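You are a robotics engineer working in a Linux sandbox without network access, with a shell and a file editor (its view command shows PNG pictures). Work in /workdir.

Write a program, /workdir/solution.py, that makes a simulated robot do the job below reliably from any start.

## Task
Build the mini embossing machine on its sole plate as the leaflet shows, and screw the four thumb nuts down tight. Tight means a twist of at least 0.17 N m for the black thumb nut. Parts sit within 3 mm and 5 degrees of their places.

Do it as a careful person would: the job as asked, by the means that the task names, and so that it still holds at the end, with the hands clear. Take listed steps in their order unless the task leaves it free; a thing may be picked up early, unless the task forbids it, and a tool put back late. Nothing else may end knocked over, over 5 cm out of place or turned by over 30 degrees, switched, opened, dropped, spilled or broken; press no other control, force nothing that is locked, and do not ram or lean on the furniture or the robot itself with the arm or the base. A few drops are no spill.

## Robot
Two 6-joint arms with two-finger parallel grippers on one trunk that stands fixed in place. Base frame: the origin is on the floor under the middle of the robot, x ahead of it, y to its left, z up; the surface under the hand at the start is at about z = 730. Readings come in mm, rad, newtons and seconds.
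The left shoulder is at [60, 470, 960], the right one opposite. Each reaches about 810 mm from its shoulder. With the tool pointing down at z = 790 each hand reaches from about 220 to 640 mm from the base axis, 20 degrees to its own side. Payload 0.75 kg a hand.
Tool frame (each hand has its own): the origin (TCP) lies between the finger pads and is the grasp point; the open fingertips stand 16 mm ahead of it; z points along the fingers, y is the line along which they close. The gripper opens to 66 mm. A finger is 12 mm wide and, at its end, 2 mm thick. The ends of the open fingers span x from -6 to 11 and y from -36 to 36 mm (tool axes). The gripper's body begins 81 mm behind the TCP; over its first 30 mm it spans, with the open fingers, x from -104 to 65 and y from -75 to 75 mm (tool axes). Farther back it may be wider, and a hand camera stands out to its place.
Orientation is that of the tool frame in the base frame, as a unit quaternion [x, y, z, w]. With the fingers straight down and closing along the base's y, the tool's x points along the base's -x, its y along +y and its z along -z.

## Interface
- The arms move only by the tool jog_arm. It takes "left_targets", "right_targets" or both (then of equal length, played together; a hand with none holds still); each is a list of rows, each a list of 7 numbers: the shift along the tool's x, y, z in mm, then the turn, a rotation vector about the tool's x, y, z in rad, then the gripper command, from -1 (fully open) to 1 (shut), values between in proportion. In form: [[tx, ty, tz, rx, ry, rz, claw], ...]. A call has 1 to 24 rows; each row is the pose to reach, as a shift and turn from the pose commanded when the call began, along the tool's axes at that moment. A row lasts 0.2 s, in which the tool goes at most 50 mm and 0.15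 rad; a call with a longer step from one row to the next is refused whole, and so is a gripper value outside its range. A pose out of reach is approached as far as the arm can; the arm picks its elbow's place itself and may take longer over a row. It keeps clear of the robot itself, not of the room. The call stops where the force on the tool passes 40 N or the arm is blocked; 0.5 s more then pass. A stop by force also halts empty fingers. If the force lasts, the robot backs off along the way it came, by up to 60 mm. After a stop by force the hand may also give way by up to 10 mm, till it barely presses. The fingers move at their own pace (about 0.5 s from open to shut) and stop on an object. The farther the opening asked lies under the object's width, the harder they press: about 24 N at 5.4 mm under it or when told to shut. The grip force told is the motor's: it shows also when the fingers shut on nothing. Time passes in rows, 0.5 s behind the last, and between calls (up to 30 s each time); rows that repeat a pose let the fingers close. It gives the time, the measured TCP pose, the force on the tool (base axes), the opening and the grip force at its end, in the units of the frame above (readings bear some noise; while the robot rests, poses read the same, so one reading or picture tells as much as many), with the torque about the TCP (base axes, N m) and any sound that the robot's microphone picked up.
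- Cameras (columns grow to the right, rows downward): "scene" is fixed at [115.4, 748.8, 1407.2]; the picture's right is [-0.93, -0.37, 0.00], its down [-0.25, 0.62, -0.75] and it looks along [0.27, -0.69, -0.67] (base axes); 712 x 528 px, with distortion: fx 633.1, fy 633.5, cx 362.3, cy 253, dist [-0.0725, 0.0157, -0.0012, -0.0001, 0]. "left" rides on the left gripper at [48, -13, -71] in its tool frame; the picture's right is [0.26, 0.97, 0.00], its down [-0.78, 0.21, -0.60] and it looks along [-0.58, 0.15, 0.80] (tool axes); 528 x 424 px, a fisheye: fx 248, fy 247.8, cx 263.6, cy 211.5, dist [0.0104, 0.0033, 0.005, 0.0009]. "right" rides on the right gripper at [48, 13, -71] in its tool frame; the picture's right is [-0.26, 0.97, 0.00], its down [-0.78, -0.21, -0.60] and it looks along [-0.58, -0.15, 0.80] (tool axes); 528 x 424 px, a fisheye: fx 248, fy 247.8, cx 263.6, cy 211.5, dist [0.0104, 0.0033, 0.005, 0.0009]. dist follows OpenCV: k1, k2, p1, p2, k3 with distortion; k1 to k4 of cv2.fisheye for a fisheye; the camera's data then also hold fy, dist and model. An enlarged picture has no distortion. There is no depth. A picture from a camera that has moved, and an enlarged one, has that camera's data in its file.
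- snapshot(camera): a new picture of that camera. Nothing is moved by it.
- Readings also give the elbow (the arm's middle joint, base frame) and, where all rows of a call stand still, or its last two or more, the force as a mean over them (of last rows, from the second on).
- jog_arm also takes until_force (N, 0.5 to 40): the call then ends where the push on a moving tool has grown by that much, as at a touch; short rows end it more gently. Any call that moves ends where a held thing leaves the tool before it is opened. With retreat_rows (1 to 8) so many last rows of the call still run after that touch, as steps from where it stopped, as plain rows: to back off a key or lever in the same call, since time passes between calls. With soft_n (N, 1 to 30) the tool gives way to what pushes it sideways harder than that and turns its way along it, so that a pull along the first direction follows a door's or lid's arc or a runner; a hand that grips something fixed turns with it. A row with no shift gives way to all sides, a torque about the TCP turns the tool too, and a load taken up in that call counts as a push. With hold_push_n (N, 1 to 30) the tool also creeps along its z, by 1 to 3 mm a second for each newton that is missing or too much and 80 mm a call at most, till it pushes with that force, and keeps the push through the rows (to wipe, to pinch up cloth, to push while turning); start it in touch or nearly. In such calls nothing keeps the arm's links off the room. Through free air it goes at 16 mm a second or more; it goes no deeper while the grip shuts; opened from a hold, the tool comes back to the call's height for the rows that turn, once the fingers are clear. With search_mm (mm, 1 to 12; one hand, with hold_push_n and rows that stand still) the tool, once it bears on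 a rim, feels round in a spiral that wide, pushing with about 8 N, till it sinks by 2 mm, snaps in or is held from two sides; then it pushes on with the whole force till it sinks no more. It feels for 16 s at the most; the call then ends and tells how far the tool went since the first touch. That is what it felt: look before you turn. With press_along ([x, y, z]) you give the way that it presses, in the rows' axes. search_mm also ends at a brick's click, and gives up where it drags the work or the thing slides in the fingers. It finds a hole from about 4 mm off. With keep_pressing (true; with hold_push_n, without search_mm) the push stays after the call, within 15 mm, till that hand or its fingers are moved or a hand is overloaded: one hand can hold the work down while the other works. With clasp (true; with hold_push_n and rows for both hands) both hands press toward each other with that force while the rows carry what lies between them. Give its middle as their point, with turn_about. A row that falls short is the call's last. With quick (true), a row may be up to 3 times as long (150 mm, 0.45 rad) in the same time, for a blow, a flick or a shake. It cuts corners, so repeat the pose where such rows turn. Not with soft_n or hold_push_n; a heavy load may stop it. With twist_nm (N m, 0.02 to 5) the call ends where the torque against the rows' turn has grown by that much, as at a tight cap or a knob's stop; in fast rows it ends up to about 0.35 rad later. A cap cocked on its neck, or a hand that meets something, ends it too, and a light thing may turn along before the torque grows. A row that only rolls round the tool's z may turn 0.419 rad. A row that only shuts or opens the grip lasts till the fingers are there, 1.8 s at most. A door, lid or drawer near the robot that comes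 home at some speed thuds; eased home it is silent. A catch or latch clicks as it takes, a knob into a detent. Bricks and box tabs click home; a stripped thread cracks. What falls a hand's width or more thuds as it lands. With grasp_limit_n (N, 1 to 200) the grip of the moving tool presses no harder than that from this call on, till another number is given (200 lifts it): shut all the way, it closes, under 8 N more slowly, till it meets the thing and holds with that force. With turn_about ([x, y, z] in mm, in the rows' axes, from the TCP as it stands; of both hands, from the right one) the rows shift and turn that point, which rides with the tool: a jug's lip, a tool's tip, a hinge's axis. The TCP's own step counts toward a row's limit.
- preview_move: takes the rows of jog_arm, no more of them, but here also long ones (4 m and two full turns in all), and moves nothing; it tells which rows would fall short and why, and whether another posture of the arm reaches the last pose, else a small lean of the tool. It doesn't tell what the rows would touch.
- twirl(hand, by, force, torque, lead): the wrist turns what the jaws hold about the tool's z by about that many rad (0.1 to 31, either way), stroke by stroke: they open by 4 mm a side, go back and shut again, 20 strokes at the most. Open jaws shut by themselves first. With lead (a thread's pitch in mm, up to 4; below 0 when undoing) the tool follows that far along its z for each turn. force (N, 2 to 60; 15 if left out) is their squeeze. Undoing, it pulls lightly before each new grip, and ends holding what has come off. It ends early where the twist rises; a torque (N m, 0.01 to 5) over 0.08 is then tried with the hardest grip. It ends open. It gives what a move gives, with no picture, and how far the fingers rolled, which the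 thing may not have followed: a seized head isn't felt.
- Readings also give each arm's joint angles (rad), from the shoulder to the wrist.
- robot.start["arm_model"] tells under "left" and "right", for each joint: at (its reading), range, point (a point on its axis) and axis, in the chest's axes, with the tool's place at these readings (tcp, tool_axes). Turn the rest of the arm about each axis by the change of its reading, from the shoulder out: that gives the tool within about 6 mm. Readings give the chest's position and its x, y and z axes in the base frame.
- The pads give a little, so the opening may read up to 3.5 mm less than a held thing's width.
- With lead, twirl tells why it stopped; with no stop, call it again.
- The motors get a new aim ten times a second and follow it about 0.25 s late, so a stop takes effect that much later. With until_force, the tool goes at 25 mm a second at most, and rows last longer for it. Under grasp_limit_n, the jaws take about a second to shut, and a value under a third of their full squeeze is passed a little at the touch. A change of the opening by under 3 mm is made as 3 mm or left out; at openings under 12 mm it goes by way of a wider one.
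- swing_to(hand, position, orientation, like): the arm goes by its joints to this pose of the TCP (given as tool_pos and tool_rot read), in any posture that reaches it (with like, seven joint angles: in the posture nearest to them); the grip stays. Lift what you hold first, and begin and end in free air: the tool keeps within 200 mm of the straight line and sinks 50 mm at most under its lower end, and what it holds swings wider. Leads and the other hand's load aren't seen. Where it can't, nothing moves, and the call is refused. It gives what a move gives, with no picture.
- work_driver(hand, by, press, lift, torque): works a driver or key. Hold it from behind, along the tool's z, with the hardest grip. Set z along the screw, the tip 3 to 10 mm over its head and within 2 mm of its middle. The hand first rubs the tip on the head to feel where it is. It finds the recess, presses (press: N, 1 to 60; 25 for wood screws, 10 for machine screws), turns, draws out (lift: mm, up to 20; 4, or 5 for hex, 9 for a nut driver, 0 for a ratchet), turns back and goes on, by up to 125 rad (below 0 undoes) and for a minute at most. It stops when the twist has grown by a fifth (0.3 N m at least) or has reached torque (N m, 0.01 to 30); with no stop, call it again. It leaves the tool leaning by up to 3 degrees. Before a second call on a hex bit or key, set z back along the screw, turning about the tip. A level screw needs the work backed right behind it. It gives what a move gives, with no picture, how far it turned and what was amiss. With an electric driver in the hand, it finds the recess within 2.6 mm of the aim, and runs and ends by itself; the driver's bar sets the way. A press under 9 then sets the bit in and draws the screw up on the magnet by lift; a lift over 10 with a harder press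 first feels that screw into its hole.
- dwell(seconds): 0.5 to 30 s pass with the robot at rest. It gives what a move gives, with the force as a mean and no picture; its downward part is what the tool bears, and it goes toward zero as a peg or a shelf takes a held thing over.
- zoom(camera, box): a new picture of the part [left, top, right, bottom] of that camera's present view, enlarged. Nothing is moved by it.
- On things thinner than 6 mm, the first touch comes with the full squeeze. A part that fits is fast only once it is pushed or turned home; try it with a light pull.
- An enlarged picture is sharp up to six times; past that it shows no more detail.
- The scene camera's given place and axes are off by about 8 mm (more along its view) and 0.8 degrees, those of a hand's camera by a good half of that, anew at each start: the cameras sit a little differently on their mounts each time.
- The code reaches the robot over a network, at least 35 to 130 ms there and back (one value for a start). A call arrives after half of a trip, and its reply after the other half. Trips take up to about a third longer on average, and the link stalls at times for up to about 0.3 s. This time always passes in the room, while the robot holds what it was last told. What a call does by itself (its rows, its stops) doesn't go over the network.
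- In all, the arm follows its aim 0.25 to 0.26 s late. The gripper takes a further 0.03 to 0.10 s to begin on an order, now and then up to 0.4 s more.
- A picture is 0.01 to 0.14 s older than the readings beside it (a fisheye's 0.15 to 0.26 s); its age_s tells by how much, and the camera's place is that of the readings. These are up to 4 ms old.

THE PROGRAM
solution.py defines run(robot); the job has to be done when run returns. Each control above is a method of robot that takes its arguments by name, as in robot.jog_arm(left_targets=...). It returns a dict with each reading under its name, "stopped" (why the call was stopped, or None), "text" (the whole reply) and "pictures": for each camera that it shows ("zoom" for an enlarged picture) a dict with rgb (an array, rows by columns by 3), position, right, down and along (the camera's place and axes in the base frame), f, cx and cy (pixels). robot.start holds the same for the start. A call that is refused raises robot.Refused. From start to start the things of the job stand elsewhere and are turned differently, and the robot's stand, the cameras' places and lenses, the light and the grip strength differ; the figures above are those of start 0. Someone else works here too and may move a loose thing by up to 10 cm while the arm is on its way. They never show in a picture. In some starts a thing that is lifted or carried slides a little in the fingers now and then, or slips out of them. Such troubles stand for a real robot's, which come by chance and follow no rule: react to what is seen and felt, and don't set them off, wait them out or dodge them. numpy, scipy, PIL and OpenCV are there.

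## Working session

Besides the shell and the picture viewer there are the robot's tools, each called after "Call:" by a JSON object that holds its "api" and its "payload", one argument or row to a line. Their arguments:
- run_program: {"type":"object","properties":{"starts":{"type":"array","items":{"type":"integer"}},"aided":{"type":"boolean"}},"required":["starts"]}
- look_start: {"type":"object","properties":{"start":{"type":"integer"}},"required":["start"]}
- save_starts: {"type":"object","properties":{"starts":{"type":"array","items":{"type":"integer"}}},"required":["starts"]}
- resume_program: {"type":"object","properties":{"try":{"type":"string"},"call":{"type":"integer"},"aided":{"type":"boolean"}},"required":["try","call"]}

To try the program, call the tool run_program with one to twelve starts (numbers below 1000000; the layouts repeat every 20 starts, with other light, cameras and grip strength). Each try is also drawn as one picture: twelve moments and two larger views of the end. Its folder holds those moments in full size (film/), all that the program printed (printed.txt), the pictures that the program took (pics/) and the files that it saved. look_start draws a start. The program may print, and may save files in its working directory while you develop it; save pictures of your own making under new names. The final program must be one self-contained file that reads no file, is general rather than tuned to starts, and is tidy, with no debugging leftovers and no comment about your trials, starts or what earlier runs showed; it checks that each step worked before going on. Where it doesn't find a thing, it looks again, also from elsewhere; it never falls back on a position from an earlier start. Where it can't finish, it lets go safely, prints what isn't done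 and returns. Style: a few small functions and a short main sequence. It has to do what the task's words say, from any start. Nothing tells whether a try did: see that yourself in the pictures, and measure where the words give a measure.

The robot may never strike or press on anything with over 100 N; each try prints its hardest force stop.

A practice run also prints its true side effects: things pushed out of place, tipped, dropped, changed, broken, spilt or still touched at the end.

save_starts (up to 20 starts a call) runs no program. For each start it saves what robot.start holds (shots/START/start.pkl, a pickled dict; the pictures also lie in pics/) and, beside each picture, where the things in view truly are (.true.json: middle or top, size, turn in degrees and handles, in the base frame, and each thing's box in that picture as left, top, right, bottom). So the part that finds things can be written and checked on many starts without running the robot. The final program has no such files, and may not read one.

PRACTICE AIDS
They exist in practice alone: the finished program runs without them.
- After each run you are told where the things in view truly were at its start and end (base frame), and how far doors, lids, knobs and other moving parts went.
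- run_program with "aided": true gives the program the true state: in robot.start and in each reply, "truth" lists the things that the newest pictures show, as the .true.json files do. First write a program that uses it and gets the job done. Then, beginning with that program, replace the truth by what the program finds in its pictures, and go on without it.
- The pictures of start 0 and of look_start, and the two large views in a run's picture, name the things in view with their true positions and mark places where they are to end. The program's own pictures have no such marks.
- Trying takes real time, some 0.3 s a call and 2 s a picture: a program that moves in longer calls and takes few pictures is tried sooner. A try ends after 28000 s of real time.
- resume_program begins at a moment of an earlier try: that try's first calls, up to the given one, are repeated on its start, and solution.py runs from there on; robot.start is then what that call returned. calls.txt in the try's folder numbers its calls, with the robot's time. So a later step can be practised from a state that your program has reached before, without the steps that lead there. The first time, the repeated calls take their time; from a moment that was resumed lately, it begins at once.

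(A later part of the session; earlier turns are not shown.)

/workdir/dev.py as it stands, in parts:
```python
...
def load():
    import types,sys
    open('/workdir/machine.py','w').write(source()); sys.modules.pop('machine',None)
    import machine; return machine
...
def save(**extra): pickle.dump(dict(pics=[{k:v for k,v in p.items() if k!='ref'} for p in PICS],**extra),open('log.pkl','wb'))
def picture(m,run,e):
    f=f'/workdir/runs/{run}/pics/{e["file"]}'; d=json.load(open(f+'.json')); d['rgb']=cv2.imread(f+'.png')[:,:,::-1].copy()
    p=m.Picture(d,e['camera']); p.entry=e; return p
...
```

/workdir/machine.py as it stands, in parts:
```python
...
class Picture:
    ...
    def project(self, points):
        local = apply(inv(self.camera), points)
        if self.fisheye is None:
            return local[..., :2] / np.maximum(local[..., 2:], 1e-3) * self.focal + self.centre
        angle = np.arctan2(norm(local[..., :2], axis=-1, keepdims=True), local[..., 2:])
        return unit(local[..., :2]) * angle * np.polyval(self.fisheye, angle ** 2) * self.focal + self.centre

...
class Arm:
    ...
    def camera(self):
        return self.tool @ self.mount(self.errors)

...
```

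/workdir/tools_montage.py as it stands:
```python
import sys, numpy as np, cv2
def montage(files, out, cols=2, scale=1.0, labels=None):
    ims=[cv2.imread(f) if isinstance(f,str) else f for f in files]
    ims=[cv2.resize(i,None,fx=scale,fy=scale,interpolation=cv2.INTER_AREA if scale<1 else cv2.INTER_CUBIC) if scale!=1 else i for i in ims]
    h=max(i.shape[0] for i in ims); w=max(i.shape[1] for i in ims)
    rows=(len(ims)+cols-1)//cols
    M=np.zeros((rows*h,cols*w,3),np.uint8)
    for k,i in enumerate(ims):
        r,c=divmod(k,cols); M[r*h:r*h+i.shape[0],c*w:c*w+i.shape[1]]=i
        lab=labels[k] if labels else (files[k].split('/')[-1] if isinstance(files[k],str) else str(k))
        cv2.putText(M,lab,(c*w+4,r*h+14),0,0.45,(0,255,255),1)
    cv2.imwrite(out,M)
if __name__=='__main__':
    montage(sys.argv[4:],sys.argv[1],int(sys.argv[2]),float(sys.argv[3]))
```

View /workdir/tmp/m.png

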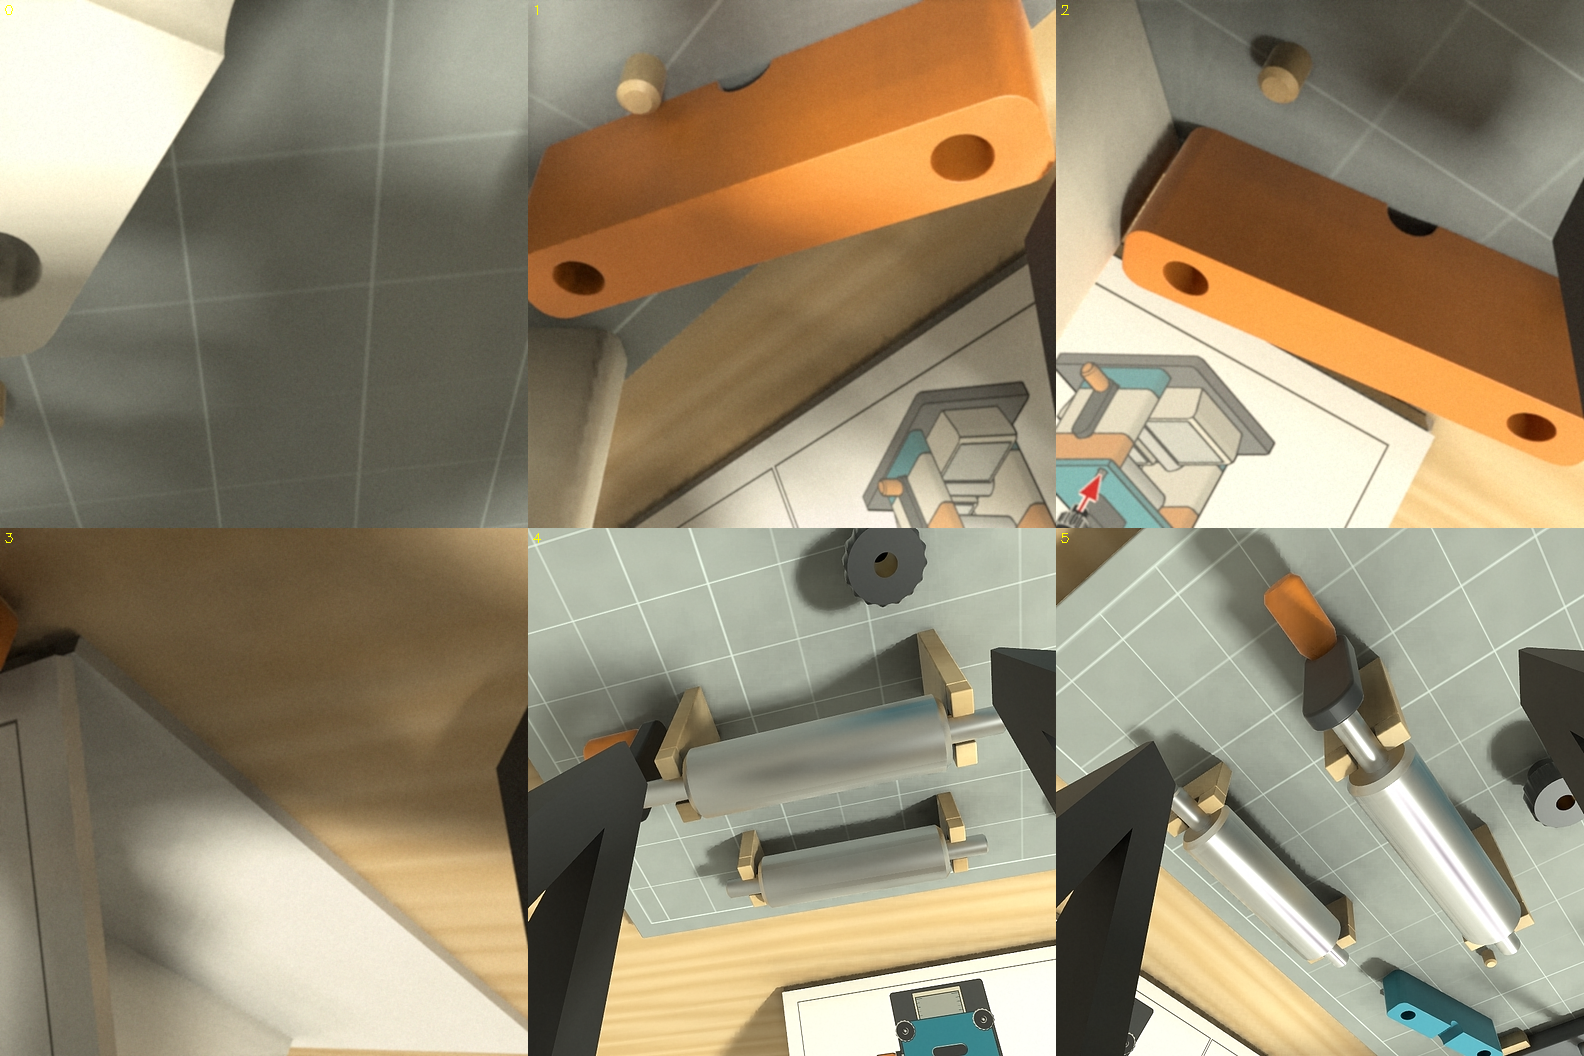

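```bash
cd /workdir && ls runs/010_start1 runs/010_start1/pics | tr '\n' ' '; head -c 900 runs/010_start1/calls.txt; python3 -c "
import pickle
print([e['file'] for e in pickle.load(open('runs/010_start1/log.pkl','rb'))['pics']])"
```

```text
runs/010_start1: calls.txt film film.png log.pkl pics printed.txt solution.py  runs/010_start1/pics: 000_left.json 000_left.png 000_right.json 000_right.png 000_scene.json 000_scene.png 003_left.json 003_left.png 006_left.json 006_left.png 010_left.json 010_left.png 013_left.json 013_left.png 016_left.json 016_left.png 020_left.json 020_left.png 025_left.json 025_left.png 027_left.json 027_left.png 028_zoom.json 028_zoom.png 029_zoom.json 029_zoom.png 030_zoom.json 030_zoom.png 033_left.json 033_left.png 034_zoom.json 034_zoom.png 035_zoom.json 035_zoom.png 036_zoom.json 036_zoom.png 038_left.json 038_left.png 039_zoom.json 039_zoom.png 040_zoom.json 040_zoom.png 041_zoom.json 041_zoom.png 042_zoom.json 042_zoom.png 043_zoom.json 043_zoom.png 045_left.json 045_left.png 046_zoom.json 046_zoom.png 047_zoom.json 047_zoom.png 048_zoom.json 048_zoom.png 049_zoom.json 049_zoom.png 053_right.json 053_right.png 057_right.json 057_right.png 059_right.json 059_right.png 063_right.json 063_right.png 068_right.json 068_right.png 071_right.json 071_right.png 074_right.json 074_right.png 076_right.json 076_right.png 077_zoom.json 077_zoom.png 079_right.json 079_right.png 080_zoom.json 080_zoom.png 081_zoom.json 081_zoom.png 082_zoom.json 082_zoom.png 085_right.json 085_right.png 086_zoom.json 086_zoom.png 087_zoom.json 087_zoom.png 088_zoom.json 088_zoom.png 089_zoom.json 089_zoom.png 090_zoom.json 090_zoom.png 091_zoom.json 091_zoom.png 093_right.json 093_right.png 094_zoom.json 094_zoom.png 095_zoom.json 095_zoom.png 096_zoom.json 096_zoom.png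 097_zoom.json 097_zoom.png 098_zoom.json 098_zoom.png 099_zoom.json 099_zoom.png 1 2.2 s jog_arm
2 4.5 s jog_arm
3 4.6 s snapshot
4 6.9 s jog_arm
5 7.0 s snapshot
6 12.2 s jog_arm
7 15.4 s jog_arm
8 15.4 s snapshot
9 18.1 s jog_arm
10 18.1 s snapshot
11 19.8 s jog_arm
12 20.8 s jog_arm
13 20.8 s snapshot
14 25.3 s jog_arm
15 26.2 s jog_arm
16 26.3 s snapshot
17 31.6 s jog_arm
18 32.5 s jog_arm
19 33.5 s jog_arm
20 33.5 s snapshot
21 35.0 s jog_arm
22 35.1 s snapshot
23 35.2 s zoom
24 35.3 s zoom
25 35.3 s zoom
26 36.9 s jog_arm
27 36.9 s snapshot
28 37.0 s zoom
29 37.1 s zoom
30 37.1 s zoom
31 39.1 s jog_arm
32 39.2 s snapshot
33 39.3 s zoom
34 39.3 s zoom
35 39.4 s zoom
36 39.4 s zoom
37 39.5 s zoom
38 41.1 s jog_arm
39 41.1 s snapshot
40 41.2 s zoom
41 41.3 s zoom
42 41.3 s zoom
43 41.4 s zoom
44 43.2 s jog_arm
45 45.7 s jog_arm
46 45.8 s snapshot
47 51.0 s jog_arm
48 53.0 s jog_arm
49 53.0 s snapshot
50 55.7 s jog_arm
51 55.7 s snapshot
52 58.0 s jog_arm
53 58.9 s['003_left', '005_left', '008_left', '010_left', '013_left', '016_left', '020_left', '022_left', '023_zoom', '024_zoom', '025_zoom', '027_left', '028_zoom', '029_zoom', '030_zoom', '032_left', '033_zoom', '034_zoom', '035_zoom', '036_zoom', '037_zoom', '039_left', '040_zoom', '041_zoom', '042_zoom', '043_zoom', '046_right', '049_right', '051_right', '054_right', '057_right', '060_right', '062_right', '064_right', '065_zoom', '067_right', '068_zoom', '069_zoom', '070_zoom', '072_right', '073_zoom', '074_zoom', '075_zoom', '076_zoom', '077_zoom', '078_zoom', '080_right', '081_zoom', '082_zoom', '083_zoom', '084_zoom', '085_zoom', '086_zoom']
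```

```bash
cd /workdir && python3 - <<'E'
s=open('dev.py').read()
s=s.replace("""def picture(m,run,e):
    f=f'/workdir/runs/{run}/pics/{e["file"]}';""","""def log(run):
    L=pickle.load(open(f'/workdir/runs/{run}/log.pkl','rb'))
    files=sorted([f[:-5] for f in glob.glob(f'/workdir/runs/{run}/pics/*.json') if '/000_' not in f and '.true' not in f],key=lambda f:int(f.split('/')[-1].split('_')[0]))
    assert len(files)>=len(L['pics']),(len(files),len(L['pics']))
    for e,f in zip(L['pics'],files[len(files)-len(L['pics']):]): e['path']=f; e['run']=run
    return L
def picture(m,e):
    f=e['path'];""")
open('dev.py','w').write(s)
E
cat > t13.py <<'E'
import dev,pickle,glob,sys; m=dev.load()
from tools_montage import montage
ims=[];labs=[]
for run in sorted(glob.glob('runs/01[01]_*')):
    run=run[5:]; L=dev.log(run)['pics']
    e=[e for e in L if e['tag']=='survey'][2]; ims.append(dev.picture(m,e).rgb[:,:,::-1]); labs.append(run)
montage(ims[:12],'tmp/m.png',4,.9,labs)
E
python3 t13.py
```

```text
(no output)
```

View /workdir/tmp/m.png

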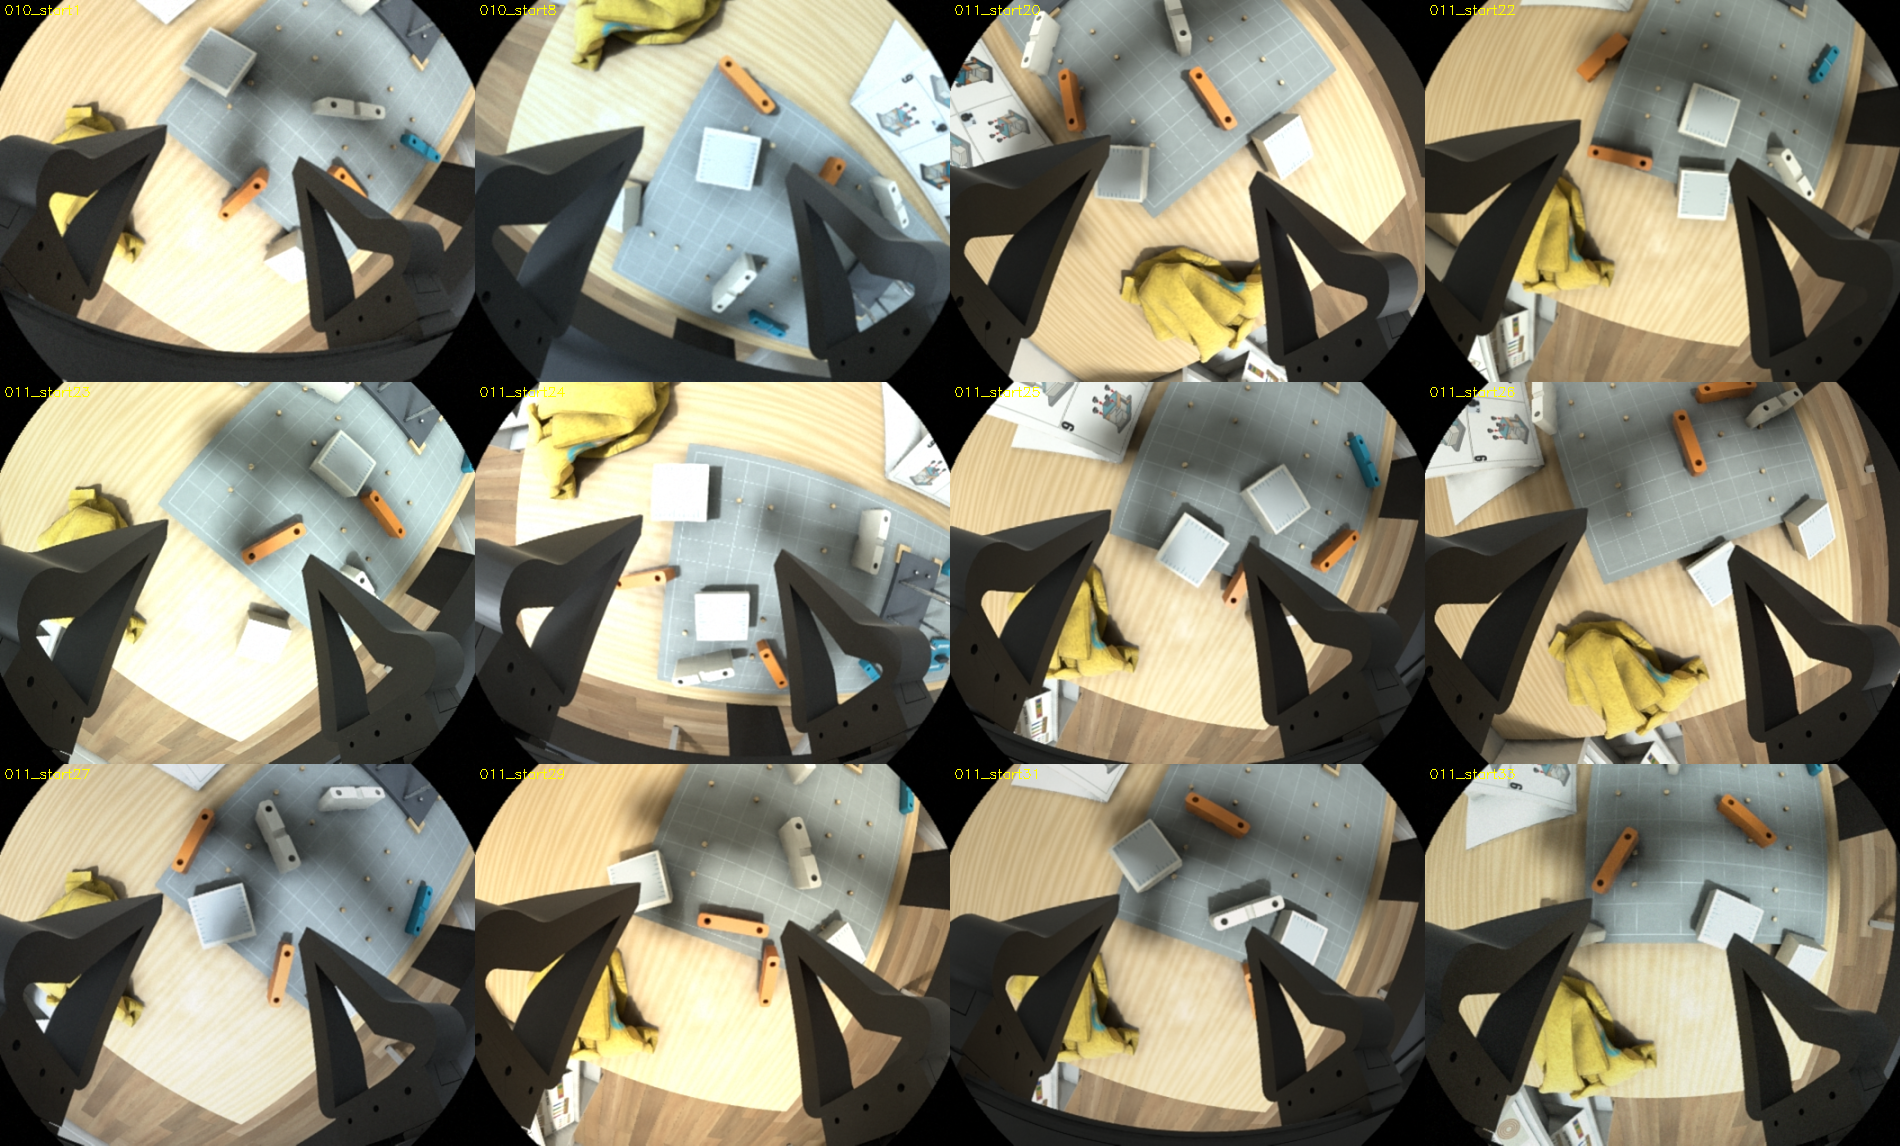

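```bash
cd /workdir && cat > t14.py <<'E'
import dev,pickle,glob,sys,cv2,numpy as np; m=dev.load()
from tools_montage import montage
ims=[];labs=[]
def crop(e,half):
    p=dev.picture(m,e); c=p.project(e['truth']['at']); s=p.focal[0]/np.linalg.norm(e['truth']['at']-p.camera[:3,3])
    im=cv2.getRectSubPix(p.rgb[:,:,::-1].copy(),(int(2*half*s),)*2,tuple(map(float,c))); return cv2.resize(im,(250,250),interpolation=cv2.INTER_CUBIC)
for run in sorted(glob.glob('runs/01[01]_*')):
    L=dev.log(run[5:])['pics']
    for e in L:
        t=e.get('truth')
        if t and 'nut' in t['name'] and t['tilt']>20: ims.append(crop(e,22)); labs.append(f"{run[9:]} {t['tilt']}")
        if t and 'block' in t['name'] and t['tilt']>60 and 'cream' in t['name']+('cream' if len(ims)<22 else ''): ims.append(crop(e,45)); labs.append(f"{run[9:]} {t['tilt']}")
montage(ims[:24],'tmp/m.png',6,1,labs)
E
python3 t14.py
```

```text
(no output)
```

View /workdir/tmp/m.png

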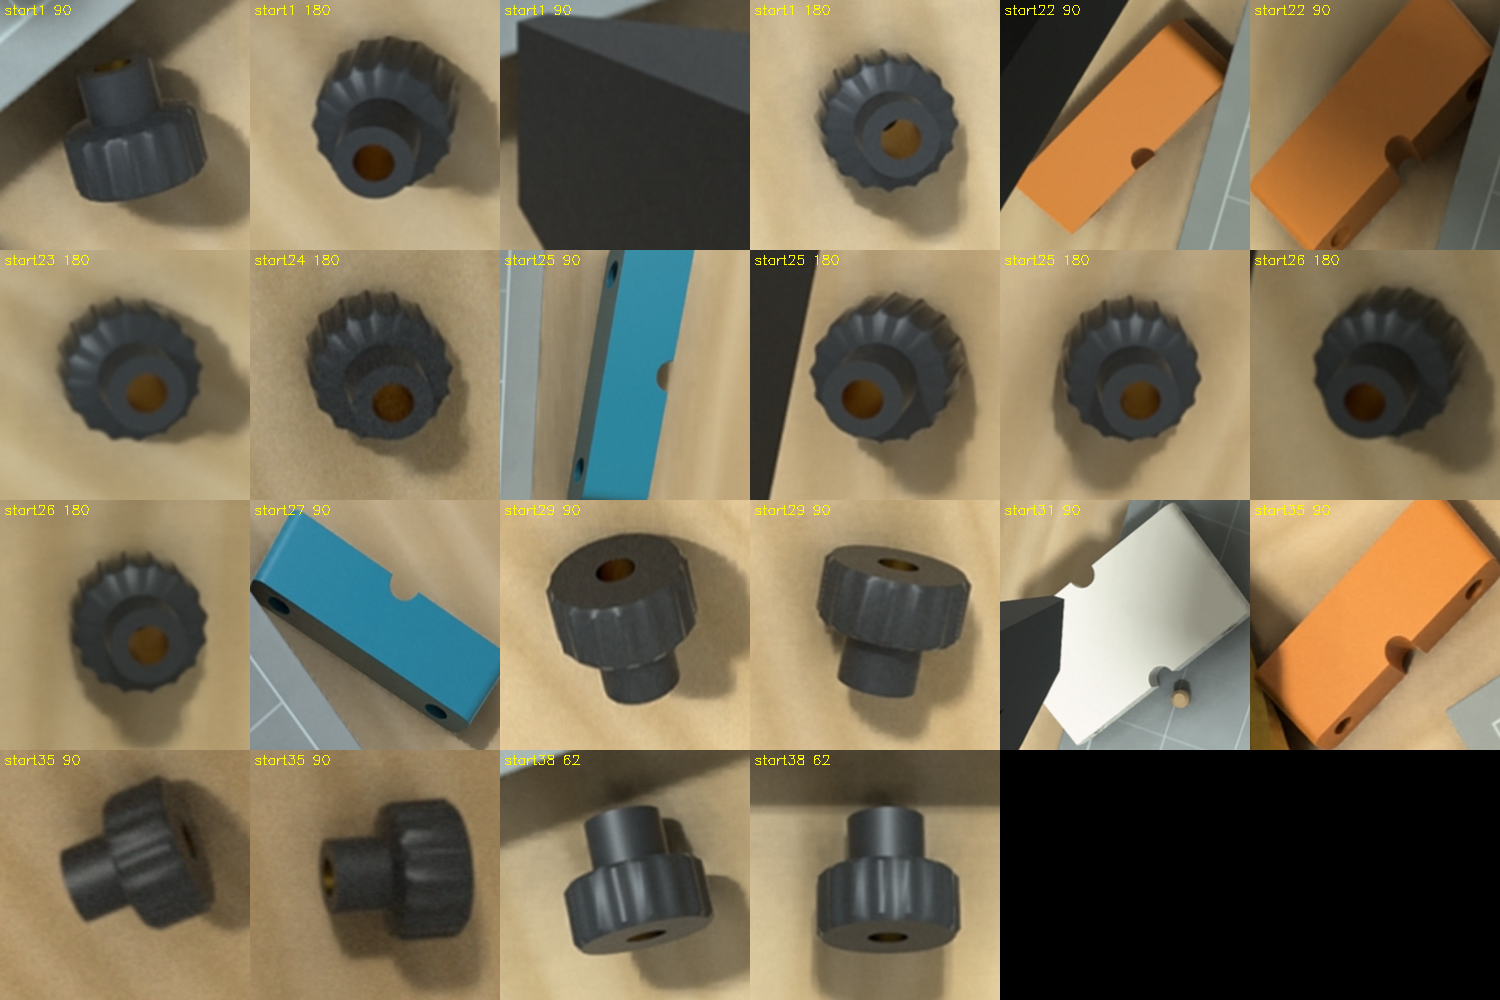

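```bash
cd /workdir && wc -l src/*.py dev.py && cat src/a_geometry.py src/b_shapes.py src/c_pictures.py
```

```text
   74 src/a_geometry.py
   79 src/b_shapes.py
  127 src/c_pictures.py
  219 src/d_arm.py
   52 src/e_finding.py
   64 dev.py
  615 total
"""Builds the mini embossing machine with two soft arms and their hand cameras.

Lengths are in mm. The world frame has its origin on the mat, under the middle of the sole plate,
and its axes along the mat's grid. Each arm calibrates itself against that grid. Parts are found
by fitting their edges to pictures, and every move of a part is planned from a set of grasps.
"""
import itertools

import cv2
import numpy as np
from numpy.linalg import inv, norm
from scipy.optimize import least_squares
from scipy.spatial import ConvexHull
from scipy.spatial.transform import Rotation

X, Y, Z = np.eye(3)


class Trouble(Exception):
    """A step did not work."""


# ---------------------------------------------------------------- geometry

def pose(shift=(0, 0, 0), turn=(0, 0, 0)):
    """4 x 4 poses from shifts and rotation vectors; both may be stacks."""
    shift, turn = np.broadcast_arrays(np.asarray(shift, float), np.asarray(turn, float))
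    out = np.zeros(shift.shape[:-1] + (4, 4))
    out[..., :3, :3] = Rotation.from_rotvec(turn.reshape(-1, 3).copy()).as_matrix().reshape(turn.shape + (3,))
    out[..., :3, 3], out[..., 3, 3] = shift, 1
    return out


def spin(axis, degrees):
    return pose(turn=np.radians(degrees)[..., None] * axis)


def vector(poses):
    """Shift and rotation vector of poses, as six numbers each."""
    turn = Rotation.from_matrix(poses[..., :3, :3].reshape(-1, 3, 3)).as_rotvec()
    return np.concatenate([poses[..., :3, 3], turn.reshape(poses.shape[:-2] + (3,))], -1)


def apply(poses, points):
    return points @ poses[..., :3, :3].swapaxes(-1, -2) + (poses[..., None, :3, 3] if poses.ndim > 2 else poses[:3, 3])


def combos(*stacks):
    """All products of one pose from each stack."""
    out = np.eye(4)[None]
    for stack in stacks:
        out = (out[:, None] @ np.reshape(stack, (-1, 4, 4))).reshape(-1, 4, 4)
    return out


def unit(v):
    return v / (norm(v, axis=-1, keepdims=True) + 1e-12)


def lattice(*axes):
    return np.array(list(itertools.product(*axes)), float)


def gap(a, b):
    """Distance (mm) and angle (degrees) between poses."""
    step = vector(inv(a) @ b)
    return norm(step[..., :3], axis=-1), np.degrees(norm(step[..., 3:], axis=-1))


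def line(start, end):
    """Closely spaced poses on the straight way between two poses."""
    step = vector(inv(start) @ end)
    steps = np.linspace(0, step, int(max(norm(step[:3]) / 2, norm(step[3:]) / .01)) + 2)[1:]
    return start @ pose(steps[:, :3], steps[:, 3:])


# ---------------------------------------------------------------- the parts

def ring(radius, count=24):
    angles = (np.arange(count) + .5) * 2 * np.pi / count
    return radius * np.c_[np.cos(angles), np.sin(angles)]


def rounded(length, width, radius):
    corners = ring(radius, 16)
    return corners + np.sign(corners) * [length / 2 - radius, width / 2 - radius]


def prism(outline, low, high, axis=2):
    return np.vstack([np.insert(np.asarray(outline, float), axis, end, axis=1) for end in (low, high)])


def circle(radius, centre, normal):
    points = np.insert(ring(radius, 16), 2, 0, axis=1) + centre
    return np.vstack([points, points[:1]]), normal


class Shape:
    """Convex solids and lines drawn on their faces, cut into short edges that a picture can show."""

    def __init__(self, solids, marks=()):
        self.corners, self.planes, pieces, skin = np.vstack(solids), [], [], []
        for points in solids:
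            hull = ConvexHull(points)
            normals = hull.equations[:, :3]
            self.planes.append(np.unique(hull.equations.round(3), axis=0))
            for face, corners in enumerate(hull.simplices):
                a, b, c = points[corners]
                shares = lattice(*(np.linspace(0, 1, int(norm(end - a) / 2.5) + 2) for end in (b, c)))
                skin.append(a + shares[shares.sum(1) < 1.001] @ [b - a, c - a])
                for k, other in enumerate(hull.neighbors[face]):
                    if other > face and normals[face] @ normals[other] < .9995:
                        pieces += self.cut(*points[np.delete(corners, k)], normals[face], normals[other])
        for points, normal in marks:
                pieces += self.cut(a, b, normal, normal)
        self.middles, self.steps, self.side_a, self.side_b = np.array(pieces).transpose(1, 0, 2)
        fold = (self.side_a * self.side_b).sum(1)
        self.sharp = (fold < .8) | (fold > .9999)
        skin = np.vstack([self.corners, self.middles, *skin])
        self.skin = skin[np.unique(np.round(skin / 4), axis=0, return_index=True)[1]]

    @staticmethod
    def cut(a, b, side_a, side_b):
        count = int(norm(b - a) / 4) + 1
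        return [(a + (b - a) * (k + .5) / count, (b - a) / count, side_a, side_b) for k in range(count)]

    def hides(self, eye, points, grow=-.3):
        """Which points the shape, grown by so much, hides from the eye."""
        hidden = np.zeros(len(points), bool)
        for planes in self.planes:
            slope = (points - eye) @ planes[:, :3].T + 1e-9
            share = (grow - planes[:, 3] - planes[:, :3] @ eye) / slope
            hidden |= np.where(slope < 0, share, 0).max(1) < np.where(slope > 0, share, 1).min(1).clip(max=1)
        return hidden

    def edges(self, eye):
        """Indices of the edge pieces that show from the eye."""
        sight = self.middles - eye
        a, b = (self.side_a * sight).sum(1) < 0, (self.side_b * sight).sum(1) < 0
        index = np.nonzero((a != b) | (self.sharp & a))[0]
        return index[~self.hides(eye, self.middles[index])]


GRID = 25
BOARD = np.array([[-185, -370], [135, 370]])
TABLE = -17
ROD_TOP = 110
RODS = lattice((-28, 28), (-46, 46), (0,))
BRACKETS = [lattice(sx * np.array(xs), sy * np.array(ys), (0, 7)) for sx in (-1, 1) for sy in (-1, 1)
            for xs, ys in (((73.5, 80.5), (36.5, 63.5)), ((53.5, 80.5), (56.5, 63.5)))]
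PLATE = Shape([prism(rounded(146, 112, 6), 0, 10), *BRACKETS, *(prism(ring(3, 12), 10, ROD_TOP) + rod for rod in RODS),
               *(prism(ring(3, 12), 10, 17) + pin for pin in lattice((-48, 48), (-18, 18), (0,)))])


# ---------------------------------------------------------------- pictures

class Picture:
    """A hand camera's picture, with the camera's pose in the world."""

    def __init__(self, data, camera):
        self.rgb, self.camera = np.asarray(data['rgb']), camera
        self.focal = np.array([data['f'], data.get('fy', data['f'])])
        self.centre = np.array([data['cx'], data['cy']])
        self.fisheye = np.r_[1, data['dist']][::-1] if data.get('model') == 'fisheye' else None

    def project(self, points):
        local = apply(inv(self.camera), points)
        if self.fisheye is None:
            return local[..., :2] / np.maximum(local[..., 2:], 1e-3) * self.focal + self.centre
        angle = np.arctan2(norm(local[..., :2], axis=-1, keepdims=True), local[..., 2:])
        return unit(local[..., :2]) * angle * np.polyval(self.fisheye, angle ** 2) * self.focal + self.centre

    def rays(self, pixels):
        """Directions in the camera's frame."""
        flat = (pixels - self.centre) / self.focal
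        angle = radius = norm(flat, axis=-1, keepdims=True)
        if self.fisheye is None:
            angle = np.arctan(radius)
        else:
            for _ in range(5):
                angle = radius / np.polyval(self.fisheye, angle ** 2)
        return np.concatenate([unit(flat) * np.sin(angle), np.cos(angle)], -1)

    def on_level(self, pixels, height):
        """The world points at that height which the pixels show."""
        rays, eye = self.rays(pixels) @ self.camera[:3, :3].T, self.camera[:3, 3]
        return eye + rays * (height - eye[2]) / np.minimum(rays[..., 2:], -1e-3)

    def inside(self, pixels, margin=0):
        return ((pixels >= margin) & (pixels < np.array(self.rgb.shape[1::-1]) - 1 - margin)).all(-1)


def blur(image, sigma):
    return cv2.GaussianBlur(image, (0, 0), sigma)


def slope(image, dx, dy):
    return cv2.Sobel(image, cv2.CV_32F, dx, dy, ksize=3, scale=(dx + dy) / 8)


def grid_lines(picture):
    """Points on thin bright lines over grey, and the lines' directions there."""
    rgb = picture.rgb.astype(np.float32)
    grey = blur(np.log(rgb.mean(2) + 25), 1.1)
    gx, gy, xx, yy, xy = (slope(grey, *order) for order in ((1, 0), (0, 1), (2, 0), (0, 2), (1, 1)))
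    weight = np.clip(np.hypot((xx - yy) / 2, xy) - (xx + yy) / 2, 0, .02) ** 2 / (np.hypot(yy - xx, 2 * xy) + 1e-9)
    angle = np.arctan2(blur(-2 * xy * weight, 2.5), blur((yy - xx) * weight, 2.5)) / 2
    nx, ny = np.cos(angle), np.sin(angle)
    curve = xx * nx * nx + 2 * xy * nx * ny + yy * ny * ny
    offset = -(gx * nx + gy * ny) / np.minimum(curve, -1e-6)
    colour, smooth = blur(rgb, 2), blur(grey, 2.5)
    good = ((curve < -.003) & (abs(offset) * np.maximum(abs(nx), abs(ny)) < .5) & (colour.mean(2) > 45)
            & (colour[..., 0] < 1.2 * colour[..., 2]) & (colour[..., 0] > .7 * colour[..., 2])
            & (np.hypot(slope(smooth, 1, 0), slope(smooth, 0, 1)) < .015))
    _, labels, stats, _ = cv2.connectedComponentsWithStats(good.astype(np.uint8))
    good &= (stats[:, cv2.CC_STAT_AREA] >= 6)[labels]
    normals = np.c_[nx[good], ny[good]]
    return np.argwhere(good)[:, ::-1] + offset[good][:, None] * normals, normals[:, ::-1] * [1, -1]


def wrap(value, period=GRID):
    return (value + period / 2) % period - period / 2


def rough_camera(camera, rays, planes):
    """Turns the camera till the lines run along x or y, then shifts it till they fall on the grid."""
    turn, each = camera[:3, :3], np.arange(len(rays))
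    for scale in (.15, .12, .1, .07, .05, .04, .03, .03):
        normals, sight = planes @ turn.T, rays @ turn.T
        errors = normals[:, :2] / np.sqrt(1 - sight[:, :2] ** 2)
        along = abs(errors).argmin(1)
        weight = 1 / (1 + (errors[each, along] / scale) ** 2) ** 2
        jacobian = np.cross(normals, np.eye(3)[along]) / np.sqrt(1 - sight[each, along, None] ** 2)
        step = np.linalg.solve(jacobian.T * weight @ jacobian + 2 * np.eye(3), jacobian.T * weight @ errors[each, along])
        turn = pose(turn=-step)[:3, :3] @ turn
    heights, best = camera[2, 3] + np.arange(-35, 35, 1.), (-1, camera)
    for tilt in pose(turn=lattice((-.03, 0, .03), (-.03, 0, .03), (0,)))[:, :3, :3]:
        sight = rays @ (tilt @ turn).T
        waves = np.exp(-2j * np.pi / GRID * np.outer(heights, sight[each, 1 - along] / sight[:, 2]).astype(np.float32))
        sums = waves @ ((weight * sight[:, 2] ** 4)[:, None] * np.eye(2)[1 - along])
        k = abs(sums).sum(1).argmax()
        if abs(sums[k]).sum() > best[0]:
            found = pose([*camera[:2, 3] + wrap(-np.angle(sums[k]) * GRID / 2 / np.pi - camera[:2, 3]), heights[k]])
            found[:3, :3] = tilt @ turn
            best = abs(sums[k]).sum(), found
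    return best[1]


def fit_grid(picture, rough):
    """Corrects the picture's camera pose by the mat's grid. Tells how many line points agree."""
    pixels, directions = grid_lines(picture)
    reach = 60 if rough else 3
    spots = picture.on_level(pixels, 0)
    keep = (norm(spots - picture.camera[:3, 3], axis=1) < 2.2 * picture.camera[2, 3]) & (
        (spots[:, :2] > BOARD[0] + 10 - reach) & (spots[:, :2] < BOARD[1] - 10 + reach)).all(1)
    if keep.sum() < 60:
        return 0
    rays = picture.rays(pixels[keep])
    planes = unit(np.cross(rays, picture.rays(pixels[keep] + directions[keep])))
    camera = rough_camera(picture.camera, rays, planes) if rough else picture.camera
    skew = (planes @ camera[:3, :3].T)[:, :2]
    axis, straight = np.eye(3)[abs(skew).argmax(1)], abs(skew).min(1) < .2
    prior, moved = np.diag(1 / np.repeat((10, .1) if rough else (1, .004), 3) ** 2), np.zeros(6)
    for scale in (5, 4, 3, 2, 1.5, 1.2, .8, .5, .5, .5)[0 if rough else 2:]:
        sight = rays @ camera[:3, :3].T
        length = camera[2, 3] / -sight[:, 2:]
        across = axis - Z * (axis * sight).sum(1, keepdims=True) / sight[:, 2:]
        zoom = picture.focal[0] / (length * norm(across, axis=1, keepdims=True))
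        errors = wrap(((camera[:3, 3] + sight * length) * axis).sum(1)) * zoom[:, 0]
        jacobian = np.c_[across, np.cross(sight * length, across)] * zoom
        weight = straight / (1 + (errors / scale) ** 2) ** 2
        step = -np.linalg.solve(jacobian.T * weight @ jacobian + prior, jacobian.T * weight @ errors + prior @ moved)
        moved += step
        camera = pose(camera[:3, 3] + step[:3], step[3:]) @ pose(-camera[:3, 3]) @ camera
    agree = int((weight > .25).sum())
    if agree < max(60, .45 * straight.sum()):
        return 0
    picture.camera = camera
    return agree
```

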